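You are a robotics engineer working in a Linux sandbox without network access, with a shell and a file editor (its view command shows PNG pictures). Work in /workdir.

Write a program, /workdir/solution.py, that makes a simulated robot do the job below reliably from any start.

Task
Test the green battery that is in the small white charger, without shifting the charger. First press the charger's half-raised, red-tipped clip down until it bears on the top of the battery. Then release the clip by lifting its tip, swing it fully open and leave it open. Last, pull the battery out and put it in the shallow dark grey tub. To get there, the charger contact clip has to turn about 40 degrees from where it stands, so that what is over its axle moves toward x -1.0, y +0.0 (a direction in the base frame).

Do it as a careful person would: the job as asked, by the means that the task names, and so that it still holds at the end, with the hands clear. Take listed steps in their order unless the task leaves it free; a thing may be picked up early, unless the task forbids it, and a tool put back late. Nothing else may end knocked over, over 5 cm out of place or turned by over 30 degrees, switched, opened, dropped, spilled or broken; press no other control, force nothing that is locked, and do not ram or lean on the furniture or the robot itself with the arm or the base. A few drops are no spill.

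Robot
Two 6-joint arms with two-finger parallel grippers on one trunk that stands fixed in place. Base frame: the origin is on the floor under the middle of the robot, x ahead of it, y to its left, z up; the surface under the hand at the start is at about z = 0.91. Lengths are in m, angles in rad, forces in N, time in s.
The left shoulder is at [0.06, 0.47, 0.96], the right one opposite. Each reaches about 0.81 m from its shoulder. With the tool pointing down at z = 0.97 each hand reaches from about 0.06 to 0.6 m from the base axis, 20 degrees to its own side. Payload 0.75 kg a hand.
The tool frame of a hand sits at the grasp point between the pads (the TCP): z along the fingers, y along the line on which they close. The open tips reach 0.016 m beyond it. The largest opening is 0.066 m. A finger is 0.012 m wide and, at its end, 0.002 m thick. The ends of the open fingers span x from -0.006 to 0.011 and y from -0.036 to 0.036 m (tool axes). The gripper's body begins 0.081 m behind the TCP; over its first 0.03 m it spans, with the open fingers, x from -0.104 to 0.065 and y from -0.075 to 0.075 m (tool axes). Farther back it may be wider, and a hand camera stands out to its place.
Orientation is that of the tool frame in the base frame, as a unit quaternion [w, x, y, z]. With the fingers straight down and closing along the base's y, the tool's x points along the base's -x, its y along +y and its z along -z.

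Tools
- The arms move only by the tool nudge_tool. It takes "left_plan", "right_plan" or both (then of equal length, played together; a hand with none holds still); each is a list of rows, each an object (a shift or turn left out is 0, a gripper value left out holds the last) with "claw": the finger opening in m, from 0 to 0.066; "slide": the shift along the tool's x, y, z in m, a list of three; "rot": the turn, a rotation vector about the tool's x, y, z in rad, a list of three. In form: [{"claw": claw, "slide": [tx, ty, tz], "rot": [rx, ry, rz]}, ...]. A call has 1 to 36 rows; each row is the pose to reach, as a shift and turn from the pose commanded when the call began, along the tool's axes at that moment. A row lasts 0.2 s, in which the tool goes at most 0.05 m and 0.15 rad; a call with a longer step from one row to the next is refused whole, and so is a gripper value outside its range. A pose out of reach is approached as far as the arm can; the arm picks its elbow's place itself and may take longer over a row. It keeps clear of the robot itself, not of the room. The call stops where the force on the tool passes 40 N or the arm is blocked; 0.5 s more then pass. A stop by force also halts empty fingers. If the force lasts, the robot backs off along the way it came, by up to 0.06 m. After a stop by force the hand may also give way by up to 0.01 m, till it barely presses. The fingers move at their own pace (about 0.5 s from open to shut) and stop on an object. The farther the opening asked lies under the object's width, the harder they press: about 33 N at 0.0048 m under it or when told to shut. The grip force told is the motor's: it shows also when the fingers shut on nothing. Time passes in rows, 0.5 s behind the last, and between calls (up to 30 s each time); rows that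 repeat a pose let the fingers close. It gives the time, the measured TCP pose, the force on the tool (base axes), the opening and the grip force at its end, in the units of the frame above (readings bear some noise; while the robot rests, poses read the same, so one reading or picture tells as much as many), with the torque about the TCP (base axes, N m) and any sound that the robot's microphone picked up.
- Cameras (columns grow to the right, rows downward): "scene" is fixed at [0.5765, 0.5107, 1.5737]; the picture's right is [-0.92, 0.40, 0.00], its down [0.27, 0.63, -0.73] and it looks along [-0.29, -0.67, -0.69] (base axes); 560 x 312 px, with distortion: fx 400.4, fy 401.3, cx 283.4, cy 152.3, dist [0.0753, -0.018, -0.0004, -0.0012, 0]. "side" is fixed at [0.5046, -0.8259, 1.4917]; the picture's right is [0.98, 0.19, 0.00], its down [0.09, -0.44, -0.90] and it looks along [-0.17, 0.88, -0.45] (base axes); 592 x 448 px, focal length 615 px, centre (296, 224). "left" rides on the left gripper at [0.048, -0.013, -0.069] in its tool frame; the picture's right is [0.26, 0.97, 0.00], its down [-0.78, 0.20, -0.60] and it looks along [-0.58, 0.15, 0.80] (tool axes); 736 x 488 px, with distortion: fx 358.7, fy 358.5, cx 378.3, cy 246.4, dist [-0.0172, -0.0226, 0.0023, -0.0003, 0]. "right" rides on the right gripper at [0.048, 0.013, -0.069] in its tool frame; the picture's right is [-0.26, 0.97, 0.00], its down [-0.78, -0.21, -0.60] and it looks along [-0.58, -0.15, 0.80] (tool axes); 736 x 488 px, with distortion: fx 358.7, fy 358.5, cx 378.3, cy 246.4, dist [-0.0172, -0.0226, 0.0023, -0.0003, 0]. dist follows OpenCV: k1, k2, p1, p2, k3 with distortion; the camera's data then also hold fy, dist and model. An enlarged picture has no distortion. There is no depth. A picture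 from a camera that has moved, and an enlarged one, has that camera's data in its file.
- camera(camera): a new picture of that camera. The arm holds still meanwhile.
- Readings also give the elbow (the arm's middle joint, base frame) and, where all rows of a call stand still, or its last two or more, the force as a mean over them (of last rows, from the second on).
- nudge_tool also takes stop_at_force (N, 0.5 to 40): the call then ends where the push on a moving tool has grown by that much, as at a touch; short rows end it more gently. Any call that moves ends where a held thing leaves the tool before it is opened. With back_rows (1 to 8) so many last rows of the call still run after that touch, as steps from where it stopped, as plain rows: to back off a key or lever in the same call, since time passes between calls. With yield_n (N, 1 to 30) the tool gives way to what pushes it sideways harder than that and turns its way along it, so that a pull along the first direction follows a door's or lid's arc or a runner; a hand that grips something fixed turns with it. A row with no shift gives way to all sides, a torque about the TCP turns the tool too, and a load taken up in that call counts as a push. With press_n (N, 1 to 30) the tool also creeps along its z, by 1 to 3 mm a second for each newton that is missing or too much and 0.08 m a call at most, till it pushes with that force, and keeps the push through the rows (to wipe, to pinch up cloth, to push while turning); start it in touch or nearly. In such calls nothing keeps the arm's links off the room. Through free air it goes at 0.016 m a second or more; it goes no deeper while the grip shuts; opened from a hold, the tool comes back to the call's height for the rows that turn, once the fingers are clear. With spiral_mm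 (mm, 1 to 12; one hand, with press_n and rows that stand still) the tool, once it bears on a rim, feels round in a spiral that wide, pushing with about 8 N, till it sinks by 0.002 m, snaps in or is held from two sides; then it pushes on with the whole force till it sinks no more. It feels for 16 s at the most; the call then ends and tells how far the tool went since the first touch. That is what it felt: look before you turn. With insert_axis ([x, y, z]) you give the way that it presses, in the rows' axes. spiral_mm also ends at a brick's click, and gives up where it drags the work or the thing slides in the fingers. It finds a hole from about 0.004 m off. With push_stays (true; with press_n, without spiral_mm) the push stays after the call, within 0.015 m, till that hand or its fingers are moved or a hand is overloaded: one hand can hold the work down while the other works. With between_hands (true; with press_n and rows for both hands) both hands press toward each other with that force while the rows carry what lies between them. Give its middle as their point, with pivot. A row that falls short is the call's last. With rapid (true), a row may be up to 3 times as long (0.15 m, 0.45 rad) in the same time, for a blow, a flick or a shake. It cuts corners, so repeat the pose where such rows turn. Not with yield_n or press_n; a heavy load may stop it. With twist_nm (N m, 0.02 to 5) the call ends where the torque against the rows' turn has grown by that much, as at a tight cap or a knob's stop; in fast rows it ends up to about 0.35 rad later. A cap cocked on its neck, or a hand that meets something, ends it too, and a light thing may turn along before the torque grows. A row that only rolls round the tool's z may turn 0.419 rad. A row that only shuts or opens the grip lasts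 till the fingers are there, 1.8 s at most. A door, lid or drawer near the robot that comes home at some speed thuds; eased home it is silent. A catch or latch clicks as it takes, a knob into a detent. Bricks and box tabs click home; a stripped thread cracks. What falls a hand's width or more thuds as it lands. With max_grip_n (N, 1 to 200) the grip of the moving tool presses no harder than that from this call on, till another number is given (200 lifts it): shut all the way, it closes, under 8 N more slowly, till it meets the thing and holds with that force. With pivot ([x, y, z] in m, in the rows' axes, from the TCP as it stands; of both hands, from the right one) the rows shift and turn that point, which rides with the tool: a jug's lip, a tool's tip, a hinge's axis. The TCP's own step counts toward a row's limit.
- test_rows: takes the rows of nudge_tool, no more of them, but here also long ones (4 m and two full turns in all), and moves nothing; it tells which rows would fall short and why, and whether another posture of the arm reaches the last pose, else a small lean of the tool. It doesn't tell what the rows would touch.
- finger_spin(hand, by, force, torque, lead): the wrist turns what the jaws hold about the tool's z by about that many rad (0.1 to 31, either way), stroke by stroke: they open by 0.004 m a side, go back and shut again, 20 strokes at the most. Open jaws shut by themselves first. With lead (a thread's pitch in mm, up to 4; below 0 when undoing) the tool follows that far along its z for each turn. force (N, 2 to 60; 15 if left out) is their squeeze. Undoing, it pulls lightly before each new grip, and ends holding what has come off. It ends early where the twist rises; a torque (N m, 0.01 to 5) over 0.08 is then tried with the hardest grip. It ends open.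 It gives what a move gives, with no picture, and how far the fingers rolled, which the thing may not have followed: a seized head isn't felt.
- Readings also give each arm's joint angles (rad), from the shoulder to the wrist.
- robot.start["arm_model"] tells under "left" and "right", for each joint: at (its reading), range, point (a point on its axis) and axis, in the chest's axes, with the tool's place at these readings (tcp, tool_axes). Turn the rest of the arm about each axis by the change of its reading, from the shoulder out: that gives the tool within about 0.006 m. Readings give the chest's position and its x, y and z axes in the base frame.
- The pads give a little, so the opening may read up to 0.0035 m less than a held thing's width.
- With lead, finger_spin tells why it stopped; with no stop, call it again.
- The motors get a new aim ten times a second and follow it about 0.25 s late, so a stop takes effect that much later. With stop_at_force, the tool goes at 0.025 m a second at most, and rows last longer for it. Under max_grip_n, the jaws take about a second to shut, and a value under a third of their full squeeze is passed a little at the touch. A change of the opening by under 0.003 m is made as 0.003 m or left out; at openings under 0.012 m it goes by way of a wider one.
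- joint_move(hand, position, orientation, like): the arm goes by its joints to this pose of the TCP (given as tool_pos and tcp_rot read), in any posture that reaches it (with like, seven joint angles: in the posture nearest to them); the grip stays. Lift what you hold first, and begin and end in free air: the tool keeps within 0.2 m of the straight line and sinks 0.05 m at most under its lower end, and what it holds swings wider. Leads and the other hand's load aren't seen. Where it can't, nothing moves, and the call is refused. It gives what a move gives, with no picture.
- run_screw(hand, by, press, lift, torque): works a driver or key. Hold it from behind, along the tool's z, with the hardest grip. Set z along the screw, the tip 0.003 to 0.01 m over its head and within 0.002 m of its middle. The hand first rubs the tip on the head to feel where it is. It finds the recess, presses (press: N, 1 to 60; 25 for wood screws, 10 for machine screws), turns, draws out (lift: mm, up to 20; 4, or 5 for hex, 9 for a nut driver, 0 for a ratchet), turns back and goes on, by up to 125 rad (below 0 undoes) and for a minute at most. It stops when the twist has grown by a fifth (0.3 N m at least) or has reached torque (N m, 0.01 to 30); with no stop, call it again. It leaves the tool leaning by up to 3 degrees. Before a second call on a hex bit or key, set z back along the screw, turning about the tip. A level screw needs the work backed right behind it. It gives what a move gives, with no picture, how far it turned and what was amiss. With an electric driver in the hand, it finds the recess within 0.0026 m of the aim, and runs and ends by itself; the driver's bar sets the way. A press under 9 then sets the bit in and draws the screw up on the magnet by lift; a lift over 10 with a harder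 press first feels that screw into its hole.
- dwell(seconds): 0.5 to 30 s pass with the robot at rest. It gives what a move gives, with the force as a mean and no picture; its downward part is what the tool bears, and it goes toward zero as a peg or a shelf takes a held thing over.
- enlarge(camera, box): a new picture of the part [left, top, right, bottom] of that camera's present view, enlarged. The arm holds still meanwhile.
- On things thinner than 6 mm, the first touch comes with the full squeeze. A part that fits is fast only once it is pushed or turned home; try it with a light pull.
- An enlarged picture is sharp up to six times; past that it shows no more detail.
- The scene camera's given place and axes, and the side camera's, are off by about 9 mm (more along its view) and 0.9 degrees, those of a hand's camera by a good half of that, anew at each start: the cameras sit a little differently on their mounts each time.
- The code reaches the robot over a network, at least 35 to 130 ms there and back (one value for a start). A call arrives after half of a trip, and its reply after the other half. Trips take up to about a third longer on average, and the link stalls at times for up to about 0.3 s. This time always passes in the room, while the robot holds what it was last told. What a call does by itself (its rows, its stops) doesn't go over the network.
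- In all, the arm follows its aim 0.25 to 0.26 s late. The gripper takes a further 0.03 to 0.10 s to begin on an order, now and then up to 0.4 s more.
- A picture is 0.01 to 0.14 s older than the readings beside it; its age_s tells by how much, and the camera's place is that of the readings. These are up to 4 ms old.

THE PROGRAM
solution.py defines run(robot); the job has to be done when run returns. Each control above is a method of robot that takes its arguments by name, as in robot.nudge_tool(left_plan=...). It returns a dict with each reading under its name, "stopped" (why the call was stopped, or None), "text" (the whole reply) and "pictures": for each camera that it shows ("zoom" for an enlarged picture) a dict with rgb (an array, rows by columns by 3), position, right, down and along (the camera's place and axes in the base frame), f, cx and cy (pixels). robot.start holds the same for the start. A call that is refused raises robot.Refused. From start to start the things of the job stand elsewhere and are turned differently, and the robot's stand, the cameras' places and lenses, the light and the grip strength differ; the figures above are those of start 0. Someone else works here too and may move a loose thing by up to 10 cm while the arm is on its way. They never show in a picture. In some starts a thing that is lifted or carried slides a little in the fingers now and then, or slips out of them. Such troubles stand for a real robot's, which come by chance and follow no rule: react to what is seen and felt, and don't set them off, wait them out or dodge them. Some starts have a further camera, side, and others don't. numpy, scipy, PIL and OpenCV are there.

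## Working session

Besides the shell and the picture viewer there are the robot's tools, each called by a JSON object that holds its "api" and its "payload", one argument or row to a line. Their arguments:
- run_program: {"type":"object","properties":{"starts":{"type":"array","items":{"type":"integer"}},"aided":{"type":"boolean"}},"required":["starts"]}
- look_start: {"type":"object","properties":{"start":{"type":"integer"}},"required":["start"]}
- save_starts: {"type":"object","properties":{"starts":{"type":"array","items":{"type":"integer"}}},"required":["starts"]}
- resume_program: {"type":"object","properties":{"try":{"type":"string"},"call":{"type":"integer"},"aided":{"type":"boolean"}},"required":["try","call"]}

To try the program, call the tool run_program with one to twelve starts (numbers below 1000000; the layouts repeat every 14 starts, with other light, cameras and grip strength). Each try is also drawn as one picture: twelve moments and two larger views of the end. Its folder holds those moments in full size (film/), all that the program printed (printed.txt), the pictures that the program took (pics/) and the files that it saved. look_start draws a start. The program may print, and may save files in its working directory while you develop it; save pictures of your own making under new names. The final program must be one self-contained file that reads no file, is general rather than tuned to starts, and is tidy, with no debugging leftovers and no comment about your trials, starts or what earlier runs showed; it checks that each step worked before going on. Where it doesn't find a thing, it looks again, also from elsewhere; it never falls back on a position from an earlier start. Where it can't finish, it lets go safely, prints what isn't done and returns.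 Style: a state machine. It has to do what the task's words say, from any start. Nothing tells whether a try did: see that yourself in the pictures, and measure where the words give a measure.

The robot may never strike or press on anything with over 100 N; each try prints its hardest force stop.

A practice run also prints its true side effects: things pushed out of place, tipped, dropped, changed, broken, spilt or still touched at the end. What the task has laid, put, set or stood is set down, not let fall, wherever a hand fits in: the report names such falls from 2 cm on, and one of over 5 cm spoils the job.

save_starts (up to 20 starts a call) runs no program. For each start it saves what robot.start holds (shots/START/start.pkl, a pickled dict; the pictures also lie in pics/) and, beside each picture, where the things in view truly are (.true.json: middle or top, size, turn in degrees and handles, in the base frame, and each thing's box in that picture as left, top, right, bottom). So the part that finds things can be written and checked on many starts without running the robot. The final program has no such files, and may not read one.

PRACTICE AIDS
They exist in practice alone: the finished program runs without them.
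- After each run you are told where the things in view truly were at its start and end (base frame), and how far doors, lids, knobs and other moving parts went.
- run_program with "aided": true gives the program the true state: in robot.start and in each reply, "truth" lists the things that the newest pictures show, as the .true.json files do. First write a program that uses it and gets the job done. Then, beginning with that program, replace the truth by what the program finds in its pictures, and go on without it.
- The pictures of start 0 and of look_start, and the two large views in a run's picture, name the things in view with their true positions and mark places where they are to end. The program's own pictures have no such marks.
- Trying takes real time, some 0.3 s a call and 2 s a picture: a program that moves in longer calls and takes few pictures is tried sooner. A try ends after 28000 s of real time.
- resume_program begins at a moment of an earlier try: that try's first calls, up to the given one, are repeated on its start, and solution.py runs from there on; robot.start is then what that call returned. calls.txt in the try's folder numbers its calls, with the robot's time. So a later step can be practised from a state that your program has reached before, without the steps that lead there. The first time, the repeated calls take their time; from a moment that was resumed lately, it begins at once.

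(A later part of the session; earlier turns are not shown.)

```bash
cd /workdir; mkdir -p tmp; cat > tmp/mont.py <<'E'
import cv2, numpy as np, sys
def mont(ims, cols, w=None):
    if w: ims=[cv2.resize(i,(w,int(i.shape[0]*w/i.shape[1])),interpolation=cv2.INTER_AREA if w<i.shape[1] else cv2.INTER_CUBIC) for i in ims]
    H=max(i.shape[0] for i in ims); W=max(i.shape[1] for i in ims)
    rows=(len(ims)+cols-1)//cols
    o=np.zeros((rows*H,cols*W,3),np.uint8)
    for k,i in enumerate(ims):
        o[k//cols*H:k//cols*H+i.shape[0],k%cols*W:k%cols*W+i.shape[1]]=i
    return o
def lab(i,t):
    i=i.copy(); cv2.putText(i,str(t),(4,22),0,0.7,(0,0,0),4); cv2.putText(i,str(t),(4,22),0,0.7,(0,255,255),2); return i
E
python3 -c "
import sys; sys.path.insert(0,'tmp')
from mont import *
cv2.imwrite('tmp/scene.png',mont([lab(cv2.imread(f'shots/{i}/pics/000_scene.png'),i) for i in range(14)],3))
cv2.imwrite('tmp/left.png',mont([lab(cv2.imread(f'shots/{i}/pics/000_left.png'),i) for i in range(14)],4,480))
"
```

```text
(no output)
```

View /workdir/tmp/scene.png

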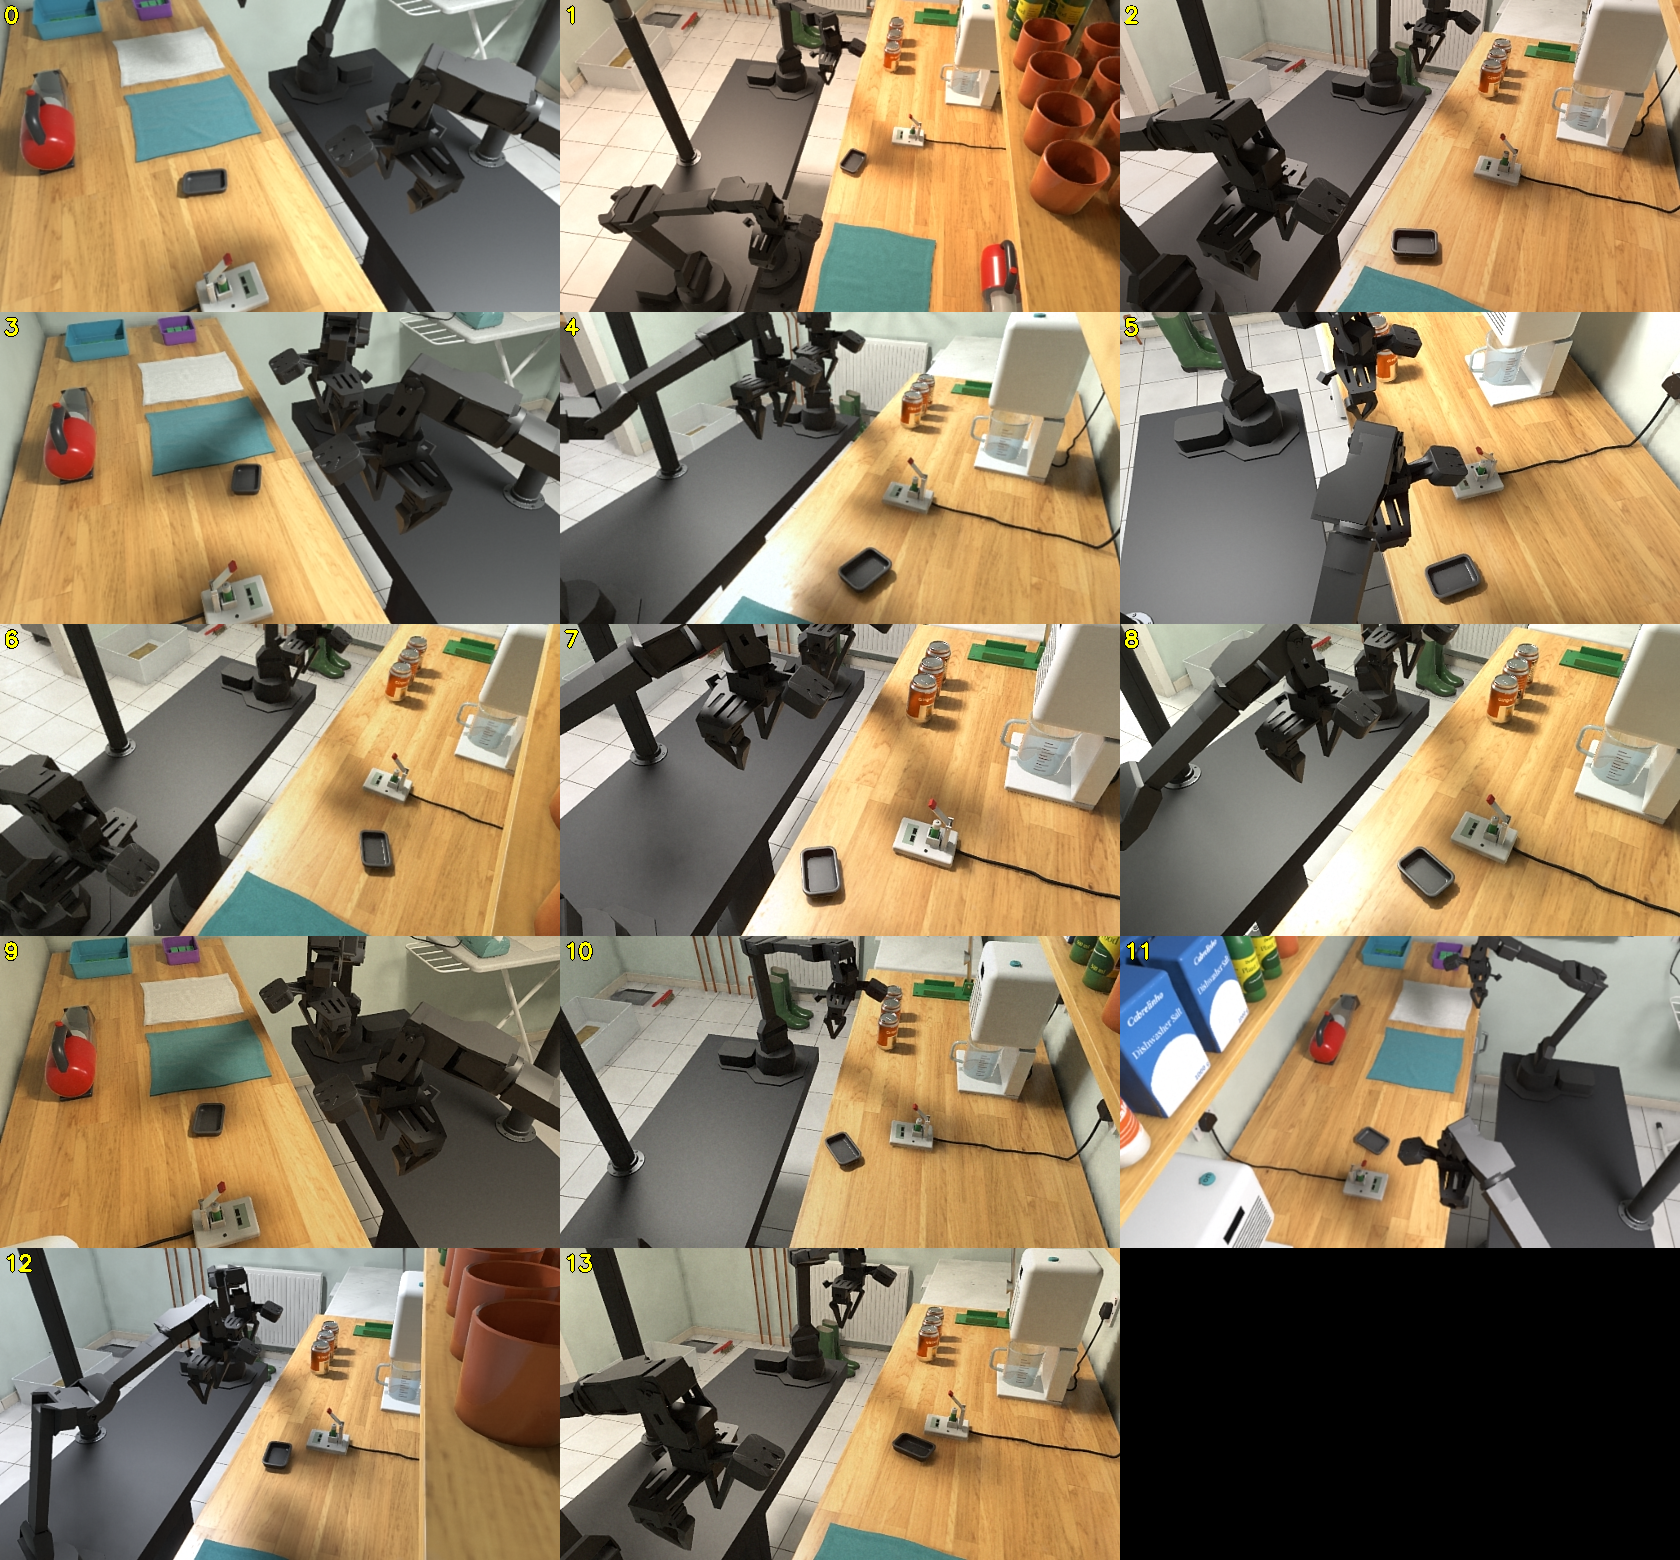

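View /workdir/tmp/left.png

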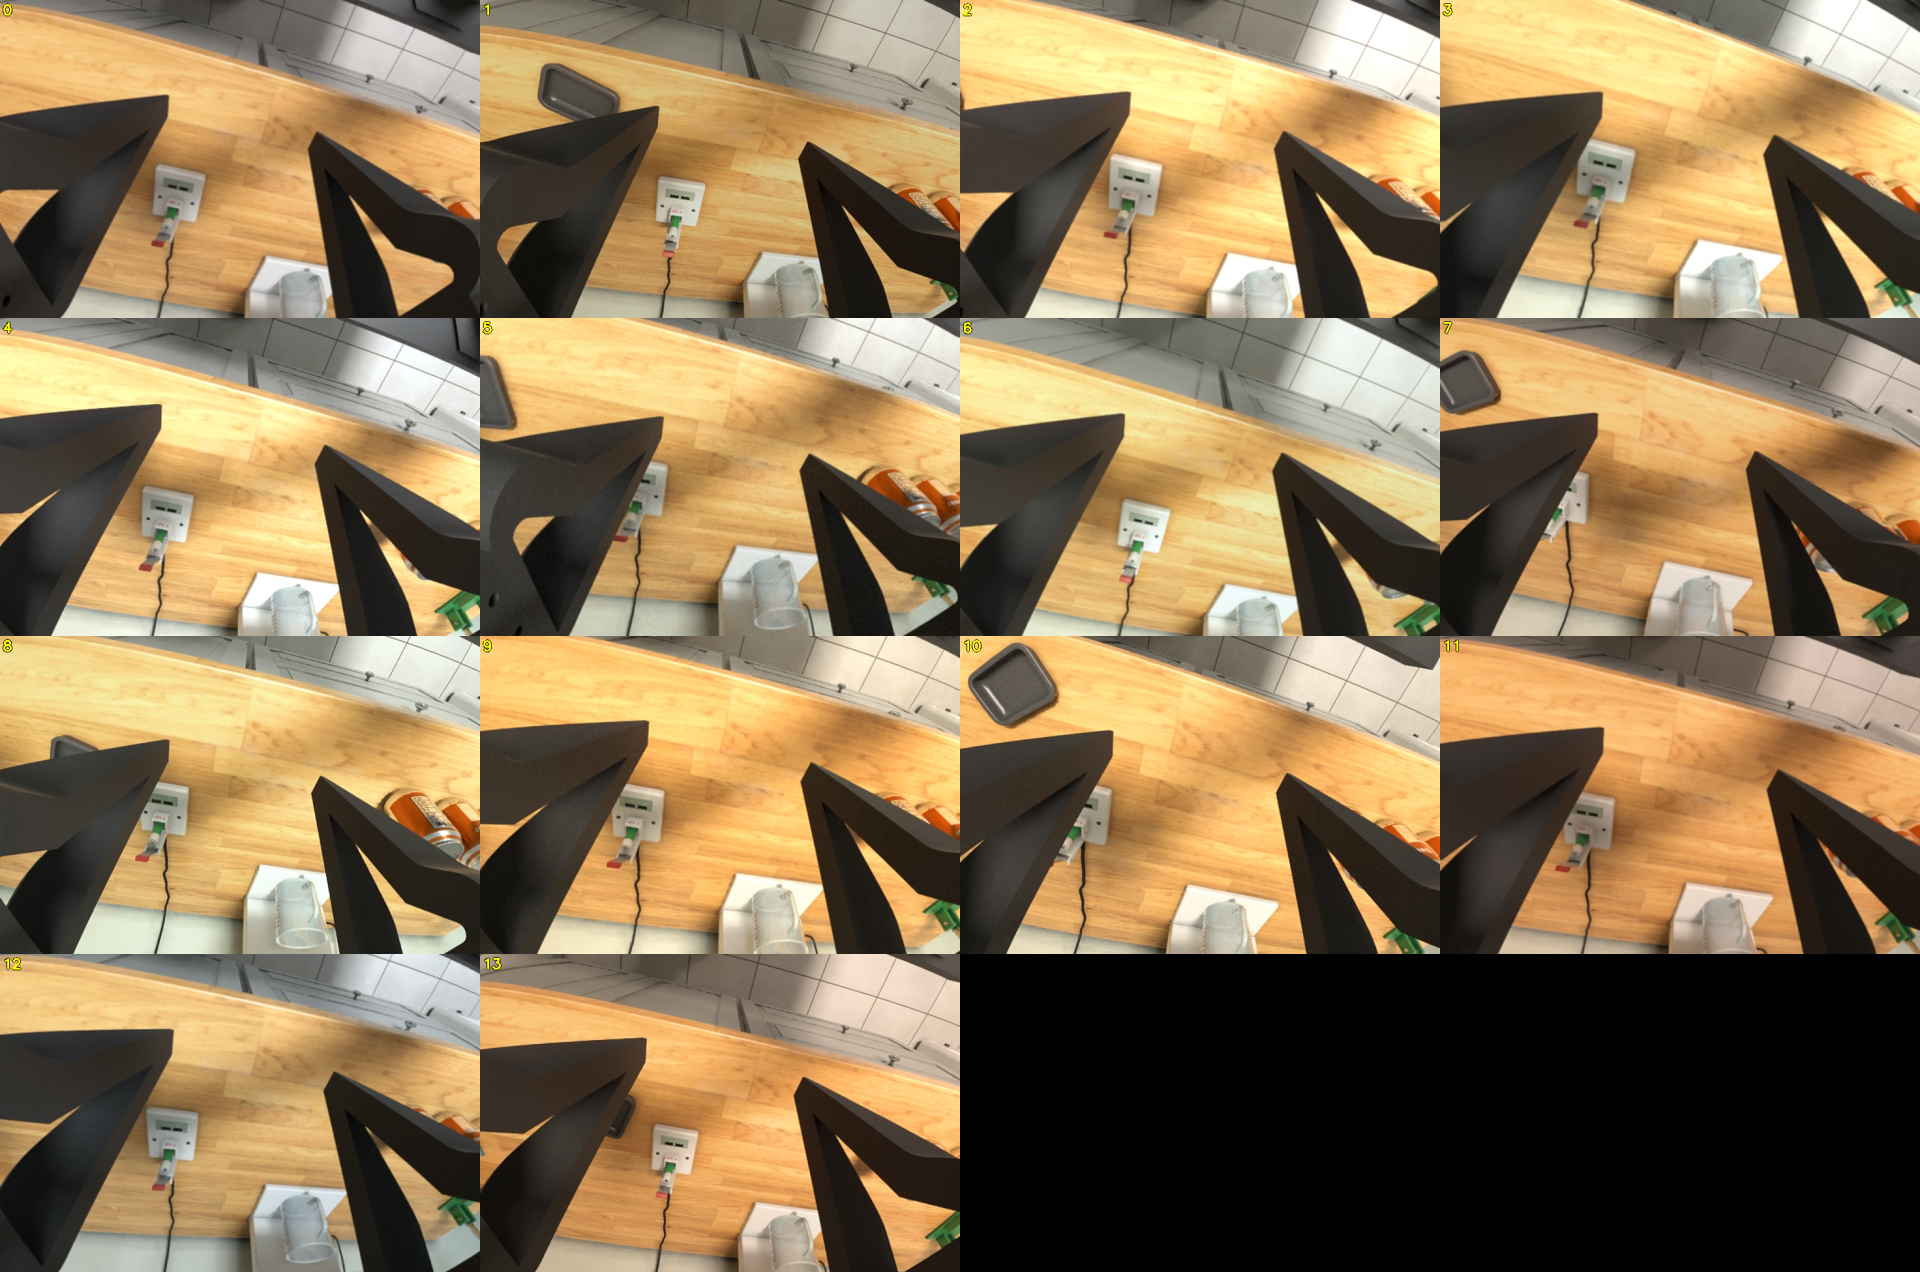

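```bash
cd /workdir; python3 -c "
import pickle, numpy as np
from scipy.spatial.transform import Rotation as R
np.set_printoptions(precision=4,suppress=True)
for i in range(14):
    s=pickle.load(open(f'shots/{i}/start.pkl','rb'))
    for h in ('left','right'):
        q=s[h+'_tcp_rot']; M=R.from_quat(q[1:]+q[:1]).as_matrix(); p=np.array(s[h+'_tool_pos'])
        c=s['pictures'][h]
        print(i,h,M.T@(c['position']-p),M.T@c['along'],M.T@c['right'],c['f'],c['cx'],c['cy'],c.get('dist'),c['rgb'].shape)
"
cat > solution.py <<'E'
import numpy as np, pickle, cv2
from scipy.spatial.transform import Rotation as R
def pose(r,h):
    q=r[h+'_tcp_rot']; return np.array(r[h+'_tool_pos']), R.from_quat([q[1],q[2],q[3],q[0]]).as_matrix()
def proj(c,p):
    d=np.array(p)-c['position']; z=d@c['along']
    return np.array([c['cx']+c['f']*(d@c['right'])/z, c['cy']+c['f']*(d@c['down'])/z])
def run(robot):
    s=robot.start
    print([k for k in dir(robot) if not k.startswith('_')])
    T={t['name']:t for t in s['truth']}
    b=np.array(T['rechargeable battery']['centre'])
    for cam in ('scene','side','left'):
        c=s['pictures'][cam]; u=proj(c,b); w=c['f']/np.linalg.norm(b-c['position'])*0.1
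        r=robot.enlarge(camera=cam,box=[int(u[0]-w),int(u[1]-w),int(u[0]+w),int(u[1]+w)])
        print(r['text']); print({k:(v if k!='rgb' else v.shape) for k,v in r['pictures']['zoom'].items()})
    p,M=pose(s,'left')
    cmd=[p,M]
    def go(p1,M1,claw=None,**kw):
        p0,M0=cmd
        d=M0.T@(p1-p0); rv=R.from_matrix(M0.T@M1).as_rotvec()
        n=int(max(2,np.ceil(np.linalg.norm(d)/0.025),np.ceil(np.linalg.norm(rv)/0.1)))
        rows=[{'slide':list(d*(i+1)/n),'rot':list(rv*(i+1)/n)} for i in range(n)]
        if claw is not None:
            for x in rows: x['claw']=claw
        r=robot.nudge_tool(left_plan=rows,**kw)
        cmd[:]=[p1,M1]
        print('CMD',p1); print(r['text']); print(list(r.keys()), list(r['pictures'].keys()))
        return r
    D=np.array([[-1,0,0],[0,1,0],[0,0,-1.]])
    def look():
        r=robot.camera(camera='left'); c=r['pictures']['left']; u=proj(c,b); w=c['f']/np.linalg.norm(b-c['position'])*0.07
        print(r['text'])
        try: robot.enlarge(camera='left',box=[max(0,int(u[0]-w)),max(0,int(u[1]-w)),min(736,int(u[0]+w)),min(488,int(u[1]+w))])
        except robot.Refused as e: print(e)
    go(b+[-0.10,0,0.13],D); look()
    go(b+[-0.06,0,0.10],D); look()
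    go(b+[-0.0,0,0.12],D); look()
    Rz=lambda a:R.from_euler('z',a,degrees=True).as_matrix()
    go(b+[0,0.08,0.10],Rz(-90)@D); look()
    go(b+[0,0.09,0.03],Rz(-90)@D); look()
    go(b+[0,0.09,0.10],Rz(-90)@D)
    go(b+[-0.1,0.0,0.12],D,claw=0.0); look()
    go(b+[-0.11,0.0,0.03],D,claw=0.02); look()
    go(b+[-0.11,0.0,0.13],D)
E
```

```text
0 left [ 0.0486 -0.0123 -0.0689] [-0.5765  0.1546  0.8024] [ 0.2564  0.9665 -0.0019] 358.7 378.3 246.4 [-0.0172 -0.0226  0.0023 -0.0003  0.    ] (488, 736, 3)
0 right [ 0.048   0.0129 -0.0704] [-0.5784 -0.1523  0.8014] [-0.2556  0.9667 -0.0009] 358.7 378.3 246.4 [-0.0172 -0.0226  0.0023 -0.0003  0.    ] (488, 736, 3)
1 left [ 0.0478 -0.0115 -0.069 ] [-0.5767  0.1514  0.8028] [0.2543 0.9671 0.0002] 358.7 378.3 246.4 [-0.0172 -0.0226  0.0023 -0.0003  0.    ] (488, 736, 3)
1 right [ 0.0477  0.0128 -0.0708] [-0.5751 -0.1544  0.8034] [-0.2569  0.9664  0.0018] 358.7 378.3 246.4 [-0.0172 -0.0226  0.0023 -0.0003  0.    ] (488, 736, 3)
2 left [ 0.0479 -0.0112 -0.0689] [-0.5763  0.1527  0.8028] [0.2565 0.9666 0.0002] 358.7 378.3 246.4 [-0.0172 -0.0226  0.0023 -0.0003  0.    ] (488, 736, 3)
2 right [ 0.0476  0.0127 -0.0703] [-0.5754 -0.1514  0.8037] [-0.2549  0.9669 -0.0003] 358.7 378.3 246.4 [-0.0172 -0.0226  0.0023 -0.0003  0.    ] (488, 736, 3)
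3 left [ 0.0472 -0.0131 -0.0689] [-0.5774  0.1544  0.8017] [ 0.257   0.9664 -0.001 ] 358.7 378.3 246.4 [-0.0172 -0.0226  0.0023 -0.0003  0.    ] (488, 736, 3)
3 right [ 0.0478  0.0126 -0.0701] [-0.5782 -0.1525  0.8015] [-0.257   0.9664 -0.0015] 358.7 378.3 246.4 [-0.0172 -0.0226  0.0023 -0.0003  0.    ] (488, 736, 3)
4 left [ 0.0473 -0.0138 -0.069 ] [-0.5766  0.1533  0.8025] [ 0.256   0.9666 -0.0006] 358.7 378.3 246.4 [-0.0172 -0.0226  0.0023 -0.0003  0.    ] (488, 736, 3)
4 right [ 0.0476  0.0126 -0.0705] [-0.5783 -0.1535  0.8013] [-0.2561  0.9666  0.0004] 358.7 378.3 246.4 [-0.0172 -0.0226  0.0023 -0.0003  0.    ] (488, 736, 3)
5 left [ 0.0471 -0.0132 -0.0688] [-0.5782  0.1533  0.8014] [ 0.2553  0.9669 -0.0006] 358.7 378.3 246.4 [-0.0172 -0.0226  0.0023 -0.0003  0.    ] (488, 736, 3)
5 right [ 0.0479  0.0125 -0.0704] [-0.5778 -0.1527  0.8017] [-0.2563  0.9666 -0.0007] 358.7 378.3 246.4 [-0.0172 -0.0226  0.0023 -0.0003  0.    ] (488, 736, 3)
6 left [ 0.0472 -0.0141 -0.0696] [-0.5759  0.1542  0.8029] [ 0.2565  0.9665 -0.0018] 358.7 378.3 246.4 [-0.0172 -0.0226  0.0023 -0.0003  0.    ] (488, 736, 3)
6 right [ 0.048   0.0126 -0.0704] [-0.577  -0.154   0.8019] [-0.2569  0.9664  0.0008] 358.7 378.3 246.4 [-0.0172 -0.0226  0.0023 -0.0003  0.    ] (488, 736, 3)
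7 left [ 0.0491 -0.0129 -0.0688] [-0.5767  0.1534  0.8024] [ 0.2547  0.9671 -0.0016] 358.7 378.3 246.4 [-0.0172 -0.0226  0.0023 -0.0003  0.    ] (488, 736, 3)
7 right [ 0.0479  0.0127 -0.0709] [-0.5769 -0.152   0.8025] [-0.2558  0.9667 -0.0009] 358.7 378.3 246.4 [-0.0172 -0.0226  0.0023 -0.0003  0.    ] (488, 736, 3)
8 left [ 0.0475 -0.0142 -0.0689] [-0.5777  0.1547  0.8014] [ 0.2578  0.9661 -0.0007] 358.7 378.3 246.4 [-0.0172 -0.0226  0.0023 -0.0003  0.    ] (488, 736, 3)
8 right [ 0.0482  0.0126 -0.0704] [-0.5774 -0.1523  0.8021] [-0.255   0.9669  0.0001] 358.7 378.3 246.4 [-0.0172 -0.0226  0.0023 -0.0003  0.    ] (488, 736, 3)
9 left [ 0.0492 -0.0122 -0.0688] [-0.5777  0.152   0.8019] [0.2561 0.9666 0.0012] 358.7 378.3 246.4 [-0.0172 -0.0226  0.0023 -0.0003  0.    ] (488, 736, 3)
9 right [ 0.0479  0.0131 -0.0704] [-0.5763 -0.1541  0.8025] [-0.2553  0.9669  0.0024] 358.7 378.3 246.4 [-0.0172 -0.0226  0.0023 -0.0003  0.    ] (488, 736, 3)
10 left [ 0.0486 -0.0118 -0.0688] [-0.577   0.1508  0.8026] [0.256  0.9667 0.0025] 358.7 378.3 246.4 [-0.0172 -0.0226  0.0023 -0.0003  0.    ] (488, 736, 3)
10 right [ 0.048   0.0125 -0.0709] [-0.5776 -0.1545  0.8016] [-0.2562  0.9666  0.0016] 358.7 378.3 246.4 [-0.0172 -0.0226  0.0023 -0.0003  0.    ] (488, 736, 3)
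11 left [ 0.0469 -0.0139 -0.0688] [-0.5761  0.1529  0.803 ] [0.2578 0.9662 0.0009] 358.7 378.3 246.4 [-0.0172 -0.0226  0.0023 -0.0003  0.    ] (488, 736, 3)
11 right [ 0.0478  0.0123 -0.071 ] [-0.5762 -0.1498  0.8035] [-0.2533  0.9673 -0.0012] 358.7 378.3 246.4 [-0.0172 -0.0226  0.0023 -0.0003  0.    ] (488, 736, 3)
12 left [ 0.0494 -0.0137 -0.0685] [-0.5768  0.1541  0.8022] [ 0.2555  0.9668 -0.0019] 358.7 378.3 246.4 [-0.0172 -0.0226  0.0023 -0.0003  0.    ] (488, 736, 3)
12 right [ 0.0478  0.0127 -0.0705] [-0.5771 -0.1514  0.8025] [-0.2549  0.9669 -0.0009] 358.7 378.3 246.4 [-0.0172 -0.0226  0.0023 -0.0003  0.    ] (488, 736, 3)
13 left [ 0.0488 -0.0125 -0.069 ] [-0.5776  0.1527  0.8019] [ 0.2546  0.967  -0.0006] 358.7 378.3 246.4 [-0.0172 -0.0226  0.0023 -0.0003  0.    ] (488, 736, 3)
13 right [ 0.0481  0.0132 -0.0702] [-0.5787 -0.1535  0.801 ] [-0.2577  0.9662 -0.001 ] 358.7 378.3 246.4 [-0.0172 -0.0226  0.0023 -0.0003  0.    ] (488, 736, 3)
```

{"api": "run_program", "payload": {
  "starts": [0],
  "aided": true
}}

```text
start 0: the program crashed; ended at 0 s after 1 calls; force stops 0; side effects: none; picture: runs/002_start0/film.png
truly, at the start (base frame, m): charger contact clip middle [0.533, 0.16, 1.008], turned to 45.0 degrees (shut -4.0, open 100.0); rechargeable battery middle [0.538, 0.16, 0.955], turned 90.0 degrees; battery tub top [0.506, -0.104, 0.914], turned -14.0 degrees; teal hand towel middle [0.479, -0.369, 0.913], its own corners [[0.634, -0.517, 0.913], [0.636, -0.235, 0.914], [0.333, -0.227, 0.913], [0.33, -0.509, 0.915]], 100% lying open; battery charger middle [0.525, 0.16, 0.949], turned -90.0 degrees; white hand towel middle [0.479, -0.699, 0.913], its own corners [[0.634, -0.847, 0.913], [0.636, -0.565, 0.913], [0.333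, -0.557, 0.913], [0.33, -0.839, 0.915]], 100% lying open; empty can middle [0.42, 0.55, 0.967], turned 56.0 degrees
truly, at the end (base frame, m): charger contact clip middle [0.533, 0.16, 1.008], turned to 45.0 degrees (shut -4.0, open 100.0); rechargeable battery middle [0.538, 0.16, 0.955], turned 90.0 degrees; battery tub top [0.506, -0.104, 0.914], turned -14.0 degrees; teal hand towel middle [0.479, -0.369, 0.913], its own corners [[0.634, -0.517, 0.913], [0.636, -0.235, 0.914], [0.333, -0.227, 0.913], [0.33, -0.509, 0.915]], 100% lying open; battery charger middle [0.525, 0.16, 0.949], turned -90.0 degrees; white hand towel middle [0.479, -0.699, 0.913], its own corners [[0.634, -0.847, 0.913], [0.636, -0.565, 0.913], [0.333, -0.557, 0.913], [0.33, -0.839, 0.915]], 100% lying open; empty can middle [0.42, 0.55, 0.967], turned 56.0 degrees
truly, parts that move: charger contact clip turns from -4 (shut) to 100 (open) degrees: 45 at the start, 45 to 45 on the way, 45 at the end
['Refused', 'start']
Traceback (most recent call last):
  File "solution.py", line 15, in run
    r=robot.enlarge(camera=cam,box=[int(u[0]-w),int(u[1]-w),int(u[0]+w),int(u[1]+w)])
Refused: 337 is not a number from 0 to 312
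```

```bash
cd /workdir; python3 - <<'E'
s=open('solution.py').read()
s=s.replace("box=[int(u[0]-w),int(u[1]-w),int(u[0]+w),int(u[1]+w)])","box=[max(0,int(u[0]-w)),max(0,int(u[1]-w)),min(c['rgb'].shape[1],int(u[0]+w)),min(c['rgb'].shape[0],int(u[1]+w))])")
open('solution.py','w').write(s)
E
```

```text
(no output)
```

{"api": "run_program", "payload": {
  "starts": [0],
  "aided": true
}}

```text
start 0: the program ran to its end; ended at 20 s after 26 calls; force stops 0; side effects: none; picture: runs/003_start0/film.png
truly, at the start (base frame, m): charger contact clip middle [0.533, 0.16, 1.008], turned to 45.0 degrees (shut -4.0, open 100.0); rechargeable battery middle [0.538, 0.16, 0.955], turned 90.0 degrees; battery tub top [0.506, -0.104, 0.914], turned -14.0 degrees; teal hand towel middle [0.479, -0.369, 0.913], its own corners [[0.634, -0.517, 0.913], [0.636, -0.235, 0.914], [0.333, -0.227, 0.913], [0.33, -0.509, 0.915]], 100% lying open; battery charger middle [0.525, 0.16, 0.949], turned -90.0 degrees; white hand towel middle [0.479, -0.699, 0.913], its own corners [[0.634, -0.847, 0.913], [0.636, -0.565, 0.913], [0.333, -0.557, 0.913], [0.33, -0.839, 0.915]], 100% lying open; empty can middle [0.42, 0.55, 0.967], turned 56.0 degrees
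truly, at the end (base frame, m): charger contact clip middle [0.533, 0.16, 1.008], turned to 45.0 degrees (shut -4.0, open 100.0); rechargeable battery middle [0.538, 0.16, 0.955], turned 90.0 degrees; battery tub top [0.506, -0.104, 0.914], turned -14.0 degrees; battery charger middle [0.525, 0.16, 0.949], turned -90.0 degrees; teal hand towel middle [0.479, -0.369, 0.913], its own corners [[0.634, -0.517, 0.913], [0.636, -0.235, 0.914], [0.333, -0.227, 0.913], [0.33, -0.509, 0.915]], 100% lying open; battery tub middle [0.506, -0.104, 0.92], turned -14.0 degrees; white hand towel middle [0.479, -0.699, 0.913], its own corners [[0.634, -0.847, 0.913], [0.636, -0.565, 0.913], [0.333, -0.557, 0.913], [0.33, -0.839, 0.915]], 100% lying open; empty can middle [0.42, 0.55, 0.967], turned 56.0 degrees; battery charger cord middle [0.803, 0.16, 0.939]
truly, parts that move: charger contact clip turns from -4 (shut) to 100 (open) degrees: 45 at the start, 45 to 45 on the way, 45 at the end; dehumidifier power button slides from 0 (shut) to 3 (open) mm: -0 at the start, -0 to -0 on the way, -0 at the end
985]
time: 17.8
left_tool_pos: [0.3798, 0.1602, 0.9615]
left_tcp_rot: [-0.008, 0.001, 1.0, 0.006]
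left_contact_force: [13.0, -10.2, 3.1]
left_moment: [0.25, 0.23, -0.01]
left_gripper_width: 0.02
left_finger_force: 0.0
left_joint angles: [0.768, 0.339, 0.0, 1.442, 0.003, 1.382, 0.764]
left_elbow: [0.172, 0.3619, 1.2231]
right_tool_pos: [0.3004, -0.4703, 1.1581]
right_tcp_rot: [-0.003, 0.0, 1.0, 0.001]
right_contact_force: [1.3, 0.7, 0.4]
right_moment: [-0.08, -0.03, -0.04]
right_gripper_width: 0.066
right_finger_force: 0.0
right_joint angles: [-0.002, -0.335, 0.0, 1.585, 0.002, 1.902, -0.003]
right_elbow: [0.0171, -0.47, 1.263]
left joints allow a turn about the tool's z of: [3.84, -2.269]
chest position: [0.0001, -0.0, 0.96]
chest axes: [[1.0, 0.0, 0.0], [0.0, 1.0, 0.0], [0.0, 0.0, 1.0]]
['stopped', 'text', 'time', 'left_tool_pos', 'left_tcp_rot', 'left_contact_force', 'left_moment', 'left_gripper_width', 'left_finger_force', 'left_joint angles', 'left_elbow', 'right_tool_pos', 'right_tcp_rot', 'right_contact_force', 'right_moment', 'right_gripper_width', 'right_finger_force', 'right_joint angles', 'right_elbow', "left joints allow a turn about the tool's z of", 'chest position', 'chest axes', 'truth', 'pictures'] []
taken
CMD [0.428 0.16  1.085]
time: 19.5
left_tool_pos: [0.3793, 0.1595, 1.0547]
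left_tcp_rot: [-0.011, 0.001, 1.0, 0.009]
left_contact_force: [-2.1, 3.0, -8.6]
left_moment: [-0.21, -0.22, -0.02]
left_gripper_width: 0.02
left_finger_force: 0.0
left_joint angles: [0.77, 0.326, 0.0, 1.147, 0.003, 1.698, 0.768]
left_elbow: [0.1702, 0.3641, 1.225]
right_tool_pos: [0.3004, -0.4703, 1.1581]
right_tcp_rot: [-0.003, 0.0, 1.0, 0.001]
right_contact_force: [1.2, 0.3, -0.7]
right_moment: [-0.06, -0.06, -0.03]
right_gripper_width: 0.066
right_finger_force: 0.1
right_joint angles: [-0.002, -0.335, 0.0, 1.585, 0.002, 1.902, -0.003]
right_elbow: [0.0171, -0.47, 1.263]
left joints allow a turn about the tool's z of: [3.84, -2.269]
chest position: [0.0001, -0.0, 0.96]
chest axes: [[1.0, 0.0, 0.0], [0.0, 1.0, 0.0], [0.0, 0.0, 1.0]]
['stopped', 'text', 'time', 'left_tool_pos', 'left_tcp_rot', 'left_contact_force', 'left_moment', 'left_gripper_width', 'left_finger_force', 'left_joint angles', 'left_elbow', 'right_tool_pos', 'right_tcp_rot', 'right_contact_force', 'right_moment', 'right_gripper_width', 'right_finger_force', 'right_joint angles', 'right_elbow', "left joints allow a turn about the tool's z of", 'chest position', 'chest axes', 'truth', 'pictures'] []
```

```bash
cd /workdir; ls runs/003_start0 runs/003_start0/pics runs/003_start0/film; cat runs/003_start0/calls.txt | cut -c1-250; grep -E "CMD|left_tool_pos|left_tcp_rot|left_contact|^time|left_joint|stop|position'" runs/003_start0/printed.txt | cut -c1-500
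```

```text
runs/003_start0:
calls.txt
film
film.png
pics
printed.txt
solution.py

runs/003_start0/film:
00_0s.png
01_0s.png
02_5s.png
03_5s.png
04_5s.png
05_11s.png
06_11s.png
07_16s.png
08_16s.png
09_16s.png
10_20s.png
11_20s.png

runs/003_start0/pics:
000_left.json
000_left.png
000_right.json
000_right.png
000_scene.json
000_scene.png
000_side.json
000_side.png
001_zoom.json
001_zoom.png
002_zoom.json
002_zoom.png
003_zoom.json
003_zoom.png
005_left.json
005_left.png
006_zoom.json
006_zoom.png
008_left.json
008_left.png
009_zoom.json
009_zoom.png
012_left.json
012_left.png
013_zoom.json
013_zoom.png
015_left.json
015_left.png
016_zoom.json
016_zoom.png
019_left.json
019_left.png
020_zoom.json
020_zoom.png
024_left.json
024_left.png
025_zoom.json
025_zoom.png
027_left.json
027_left.png
028_zoom.json
028_zoom.png
1 0.1 s enlarge
2 0.2 s enlarge
3 0.4 s enlarge
4 2.6 s nudge_tool
5 2.7 s camera
6 2.9 s enlarge
7 3.9 s nudge_tool
8 4.0 s camera
9 4.2 s enlarge
10 5.1 s nudge_tool
11 5.2 s camera
12 5.4 s enlarge
13 9.2 s nudge_tool
14 9.4 s camera
15 9.5 s enlarge
16 10.8 s nudge_tool
17 10.9 s camera
18 11.0 s enlarge
19 12.2 s nudge_tool
20 16.1 s nudge_tool
21 16.2 s camera
22 16.4 s enlarge
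23 17.8 s nudge_tool
24 17.9 s camera
25 18.1 s enlarge
26 19.5 s nudge_tool
{'position': array([0.5765, 0.5107, 1.5737]), 'right': array([-0.9179,  0.3969,  0.    ]), 'down': array([ 0.2733,  0.6321, -0.7251]), 'along': array([-0.2878, -0.6655, -0.6886]), 'f': 1456.2, 'cx': 504.5, 'cy': -261.6, 'age_s': 0.024, 'rgb': (312, 560, 3)}
{'position': array([ 0.5046, -0.8259,  1.4917]), 'right': array([0.981 , 0.1939, 0.    ]), 'down': array([ 0.0865, -0.4375, -0.8951]), 'along': array([-0.1736,  0.8781, -0.446 ]), 'f': 2529.5, 'cx': -217.8, 'cy': 106.9, 'age_s': 0.018, 'rgb': (448, 592, 3)}
{'position': array([0.2295, 0.2072, 1.2097]), 'right': array([-0.2564,  0.9665,  0.0092]), 'down': array([0.7793, 0.2011, 0.5934]), 'along': array([ 0.5717,  0.1594, -0.8049]), 'f': 966.6, 'cx': 701.7, 'cy': 37.0, 'age_s': 0.037, 'rgb': (486, 736, 3)}
CMD [0.438 0.16  1.085]
time: 2.6
left_tool_pos: [0.4352, 0.1589, 1.0864]
left_tcp_rot: [0.0, 0.001, 1.0, 0.0]
left_contact_force: [-21.8, 16.3, -15.3]
left_joint angles: [0.691, 0.534, 0.0, 0.705, 0.002, 1.904, 0.689]
['stopped', 'text', 'time', 'left_tool_pos', 'left_tcp_rot', 'left_contact_force', 'left_moment', 'left_gripper_width', 'left_finger_force', 'left_joint angles', 'left_elbow', 'right_tool_pos', 'right_tcp_rot', 'right_contact_force', 'right_moment', 'right_gripper_width', 'right_finger_force', 'right_joint angles', 'right_elbow', "left joints allow a turn about the tool's z of", 'chest position', 'chest axes', 'truth', 'pictures'] []
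CMD [0.478 0.16  1.055]
time: 3.9
left_tool_pos: [0.475, 0.1595, 1.0554]
left_tcp_rot: [-0.001, 0.0, 1.0, 0.0]
left_contact_force: [-24.8, 17.8, -14.0]
left_joint angles: [0.642, 0.686, 0.0, 0.541, 0.002, 1.915, 0.642]
['stopped', 'text', 'time', 'left_tool_pos', 'left_tcp_rot', 'left_contact_force', 'left_moment', 'left_gripper_width', 'left_finger_force', 'left_joint angles', 'left_elbow', 'right_tool_pos', 'right_tcp_rot', 'right_contact_force', 'right_moment', 'right_gripper_width', 'right_finger_force', 'right_joint angles', 'right_elbow', "left joints allow a turn about the tool's z of", 'chest position', 'chest axes', 'truth', 'pictures'] []
CMD [0.538 0.16  1.075]
time: 5.1
left_tool_pos: [0.4857, 0.1594, 1.0579]
left_tcp_rot: [-0.001, 0.001, 1.0, -0.001]
left_contact_force: [-13.0, 7.8, -5.5]
left_joint angles: [0.63, 0.817, 0.0, 0.284, 0.002, 2.042, 0.628]
['stopped', 'text', 'time', 'left_tool_pos', 'left_tcp_rot', 'left_contact_force', 'left_moment', 'left_gripper_width', 'left_finger_force', 'left_joint angles', 'left_elbow', 'left hand out of reach, approached as far as the arm can', 'right_tool_pos', 'right_tcp_rot', 'right_contact_force', 'right_moment', 'right_gripper_width', 'right_finger_force', 'right_joint angles', 'right_elbow', "left joints allow a turn about the tool's z of", 'chest position', 'chest axes', 'truth', 'pictures'] []
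CMD [0.538 0.24  1.055]
time: 9.2
left_tool_pos: [0.4896, 0.2377, 1.0237]
left_tcp_rot: [-0.015, 0.706, 0.708, -0.006]
left_contact_force: [23.8, -13.3, 8.1]
left_joint angles: [0.496, 0.499, 0.0, 0.976, 0.002, 1.698, -1.075]
['stopped', 'text', 'time', 'left_tool_pos', 'left_tcp_rot', 'left_contact_force', 'left_moment', 'left_gripper_width', 'left_finger_force', 'left_joint angles', 'left_elbow', 'right_tool_pos', 'right_tcp_rot', 'right_contact_force', 'right_moment', 'right_gripper_width', 'right_finger_force', 'right_joint angles', 'right_elbow', "left joints allow a turn about the tool's z of", 'chest position', 'chest axes', 'truth', 'pictures'] []
CMD [0.538 0.25  0.985]
time: 10.8
left_tool_pos: [0.4868, 0.2484, 0.9554]
left_tcp_rot: [-0.015, 0.708, 0.706, -0.007]
left_contact_force: [21.7, -11.6, 2.3]
left_joint angles: [0.478, 0.48, 0.0, 1.237, 0.002, 1.459, -1.096]
['stopped', 'text', 'time', 'left_tool_pos', 'left_tcp_rot', 'left_contact_force', 'left_moment', 'left_gripper_width', 'left_finger_force', 'left_joint angles', 'left_elbow', 'right_tool_pos', 'right_tcp_rot', 'right_contact_force', 'right_moment', 'right_gripper_width', 'right_finger_force', 'right_joint angles', 'right_elbow', "left joints allow a turn about the tool's z of", 'chest position', 'chest axes', 'truth', 'pictures'] []
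CMD [0.538 0.25  1.055]
time: 12.2
left_tool_pos: [0.4868, 0.2502, 1.0211]
left_tcp_rot: [-0.016, 0.708, 0.706, -0.007]
left_contact_force: [-3.0, 1.0, -9.0]
left_joint angles: [0.475, 0.466, 0.0, 1.04, 0.002, 1.67, -1.1]
['stopped', 'text', 'time', 'left_tool_pos', 'left_tcp_rot', 'left_contact_force', 'left_moment', 'left_gripper_width', 'left_finger_force', 'left_joint angles', 'left_elbow', 'right_tool_pos', 'right_tcp_rot', 'right_contact_force', 'right_moment', 'right_gripper_width', 'right_finger_force', 'right_joint angles', 'right_elbow', "left joints allow a turn about the tool's z of", 'chest position', 'chest axes', 'truth', 'pictures'] []
CMD [0.438 0.16  1.075]
time: 16.1
left_tool_pos: [0.3906, 0.1576, 1.045]
left_tcp_rot: [-0.009, 0.002, 1.0, 0.01]
left_contact_force: [11.4, -9.7, 1.3]
left_joint angles: [0.757, 0.36, 0.0, 1.129, -0.002, 1.679, 0.752]
['stopped', 'text', 'time', 'left_tool_pos', 'left_tcp_rot', 'left_contact_force', 'left_moment', 'left_gripper_width', 'left_finger_force', 'left_joint angles', 'left_elbow', 'right_tool_pos', 'right_tcp_rot', 'right_contact_force', 'right_moment', 'right_gripper_width', 'right_finger_force', 'right_joint angles', 'right_elbow', "left joints allow a turn about the tool's z of", 'chest position', 'chest axes', 'truth', 'pictures'] []
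CMD [0.428 0.16  0.985]
time: 17.8
left_tool_pos: [0.3798, 0.1602, 0.9615]
left_tcp_rot: [-0.008, 0.001, 1.0, 0.006]
left_contact_force: [13.0, -10.2, 3.1]
left_joint angles: [0.768, 0.339, 0.0, 1.442, 0.003, 1.382, 0.764]
['stopped', 'text', 'time', 'left_tool_pos', 'left_tcp_rot', 'left_contact_force', 'left_moment', 'left_gripper_width', 'left_finger_force', 'left_joint angles', 'left_elbow', 'right_tool_pos', 'right_tcp_rot', 'right_contact_force', 'right_moment', 'right_gripper_width', 'right_finger_force', 'right_joint angles', 'right_elbow', "left joints allow a turn about the tool's z of", 'chest position', 'chest axes', 'truth', 'pictures'] []
CMD [0.428 0.16  1.085]
time: 19.5
left_tool_pos: [0.3793, 0.1595, 1.0547]
left_tcp_rot: [-0.011, 0.001, 1.0, 0.009]
left_contact_force: [-2.1, 3.0, -8.6]
left_joint angles: [0.77, 0.326, 0.0, 1.147, 0.003, 1.698, 0.768]
['stopped', 'text', 'time', 'left_tool_pos', 'left_tcp_rot', 'left_contact_force', 'left_moment', 'left_gripper_width', 'left_finger_force', 'left_joint angles', 'left_elbow', 'right_tool_pos', 'right_tcp_rot', 'right_contact_force', 'right_moment', 'right_gripper_width', 'right_finger_force', 'right_joint angles', 'right_elbow', "left joints allow a turn about the tool's z of", 'chest position', 'chest axes', 'truth', 'pictures'] []
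```

View /workdir/runs/003_start0/film.png

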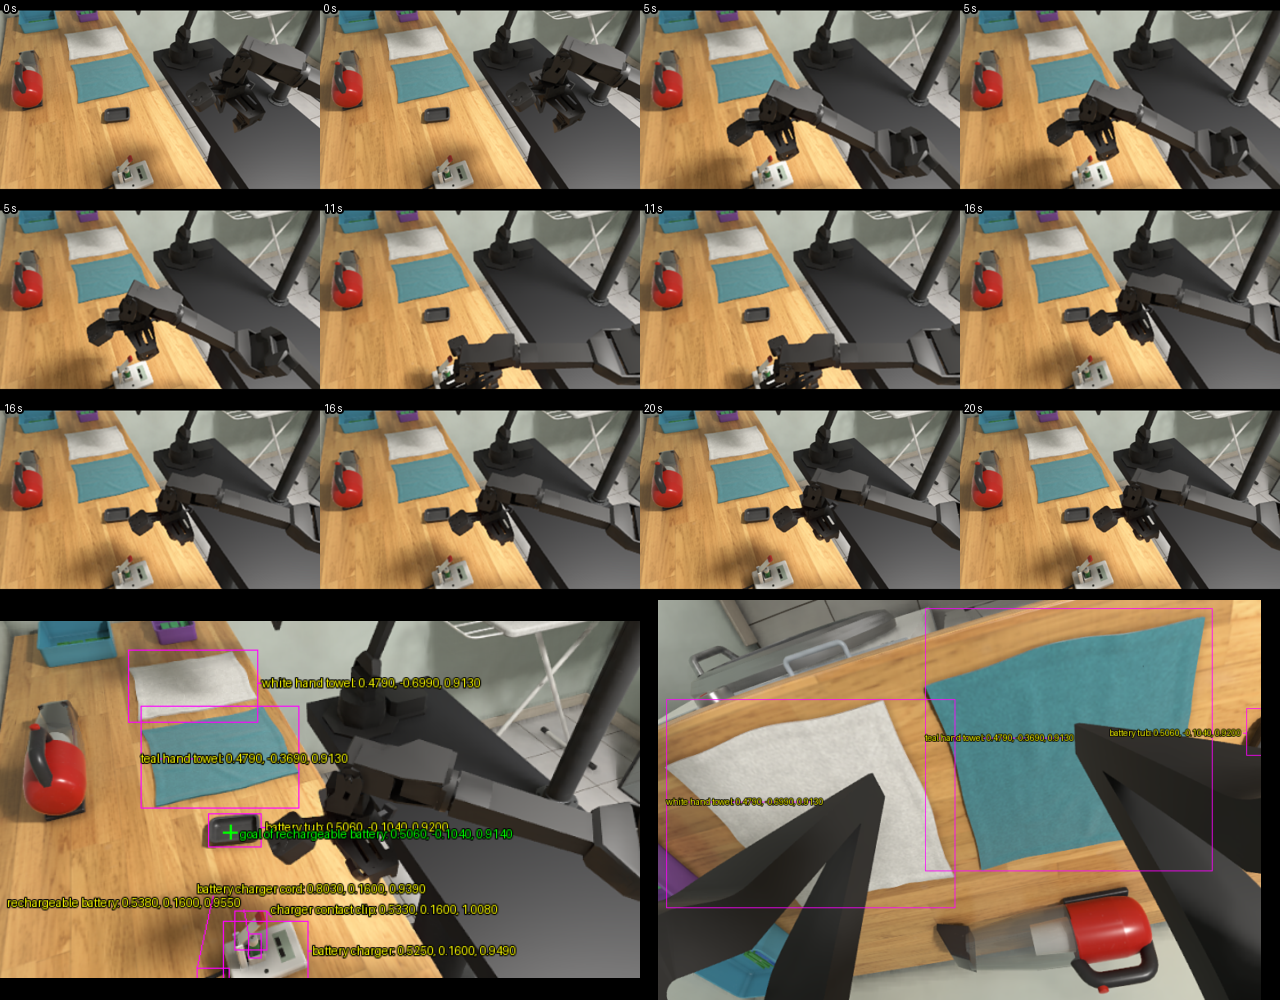

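```bash
cd /workdir; python3 -c "
import sys; sys.path.insert(0,'tmp')
from mont import *
P='runs/003_start0/pics/'
cv2.imwrite('tmp/a.png',mont([lab(cv2.imread(P+f'{i:03d}_zoom.png'),i) for i in (1,2,3,6)],2))
cv2.imwrite('tmp/b.png',mont([lab(cv2.imread(P+f'{i:03d}_zoom.png'),i) for i in (9,13,16,20,25,28)],2))
cv2.imwrite('tmp/c.png',mont([lab(cv2.imread(P+f'{i:03d}_left.png'),i) for i in (8,12,15,19,24,27)],2))
"
```

```text
(no output)
```

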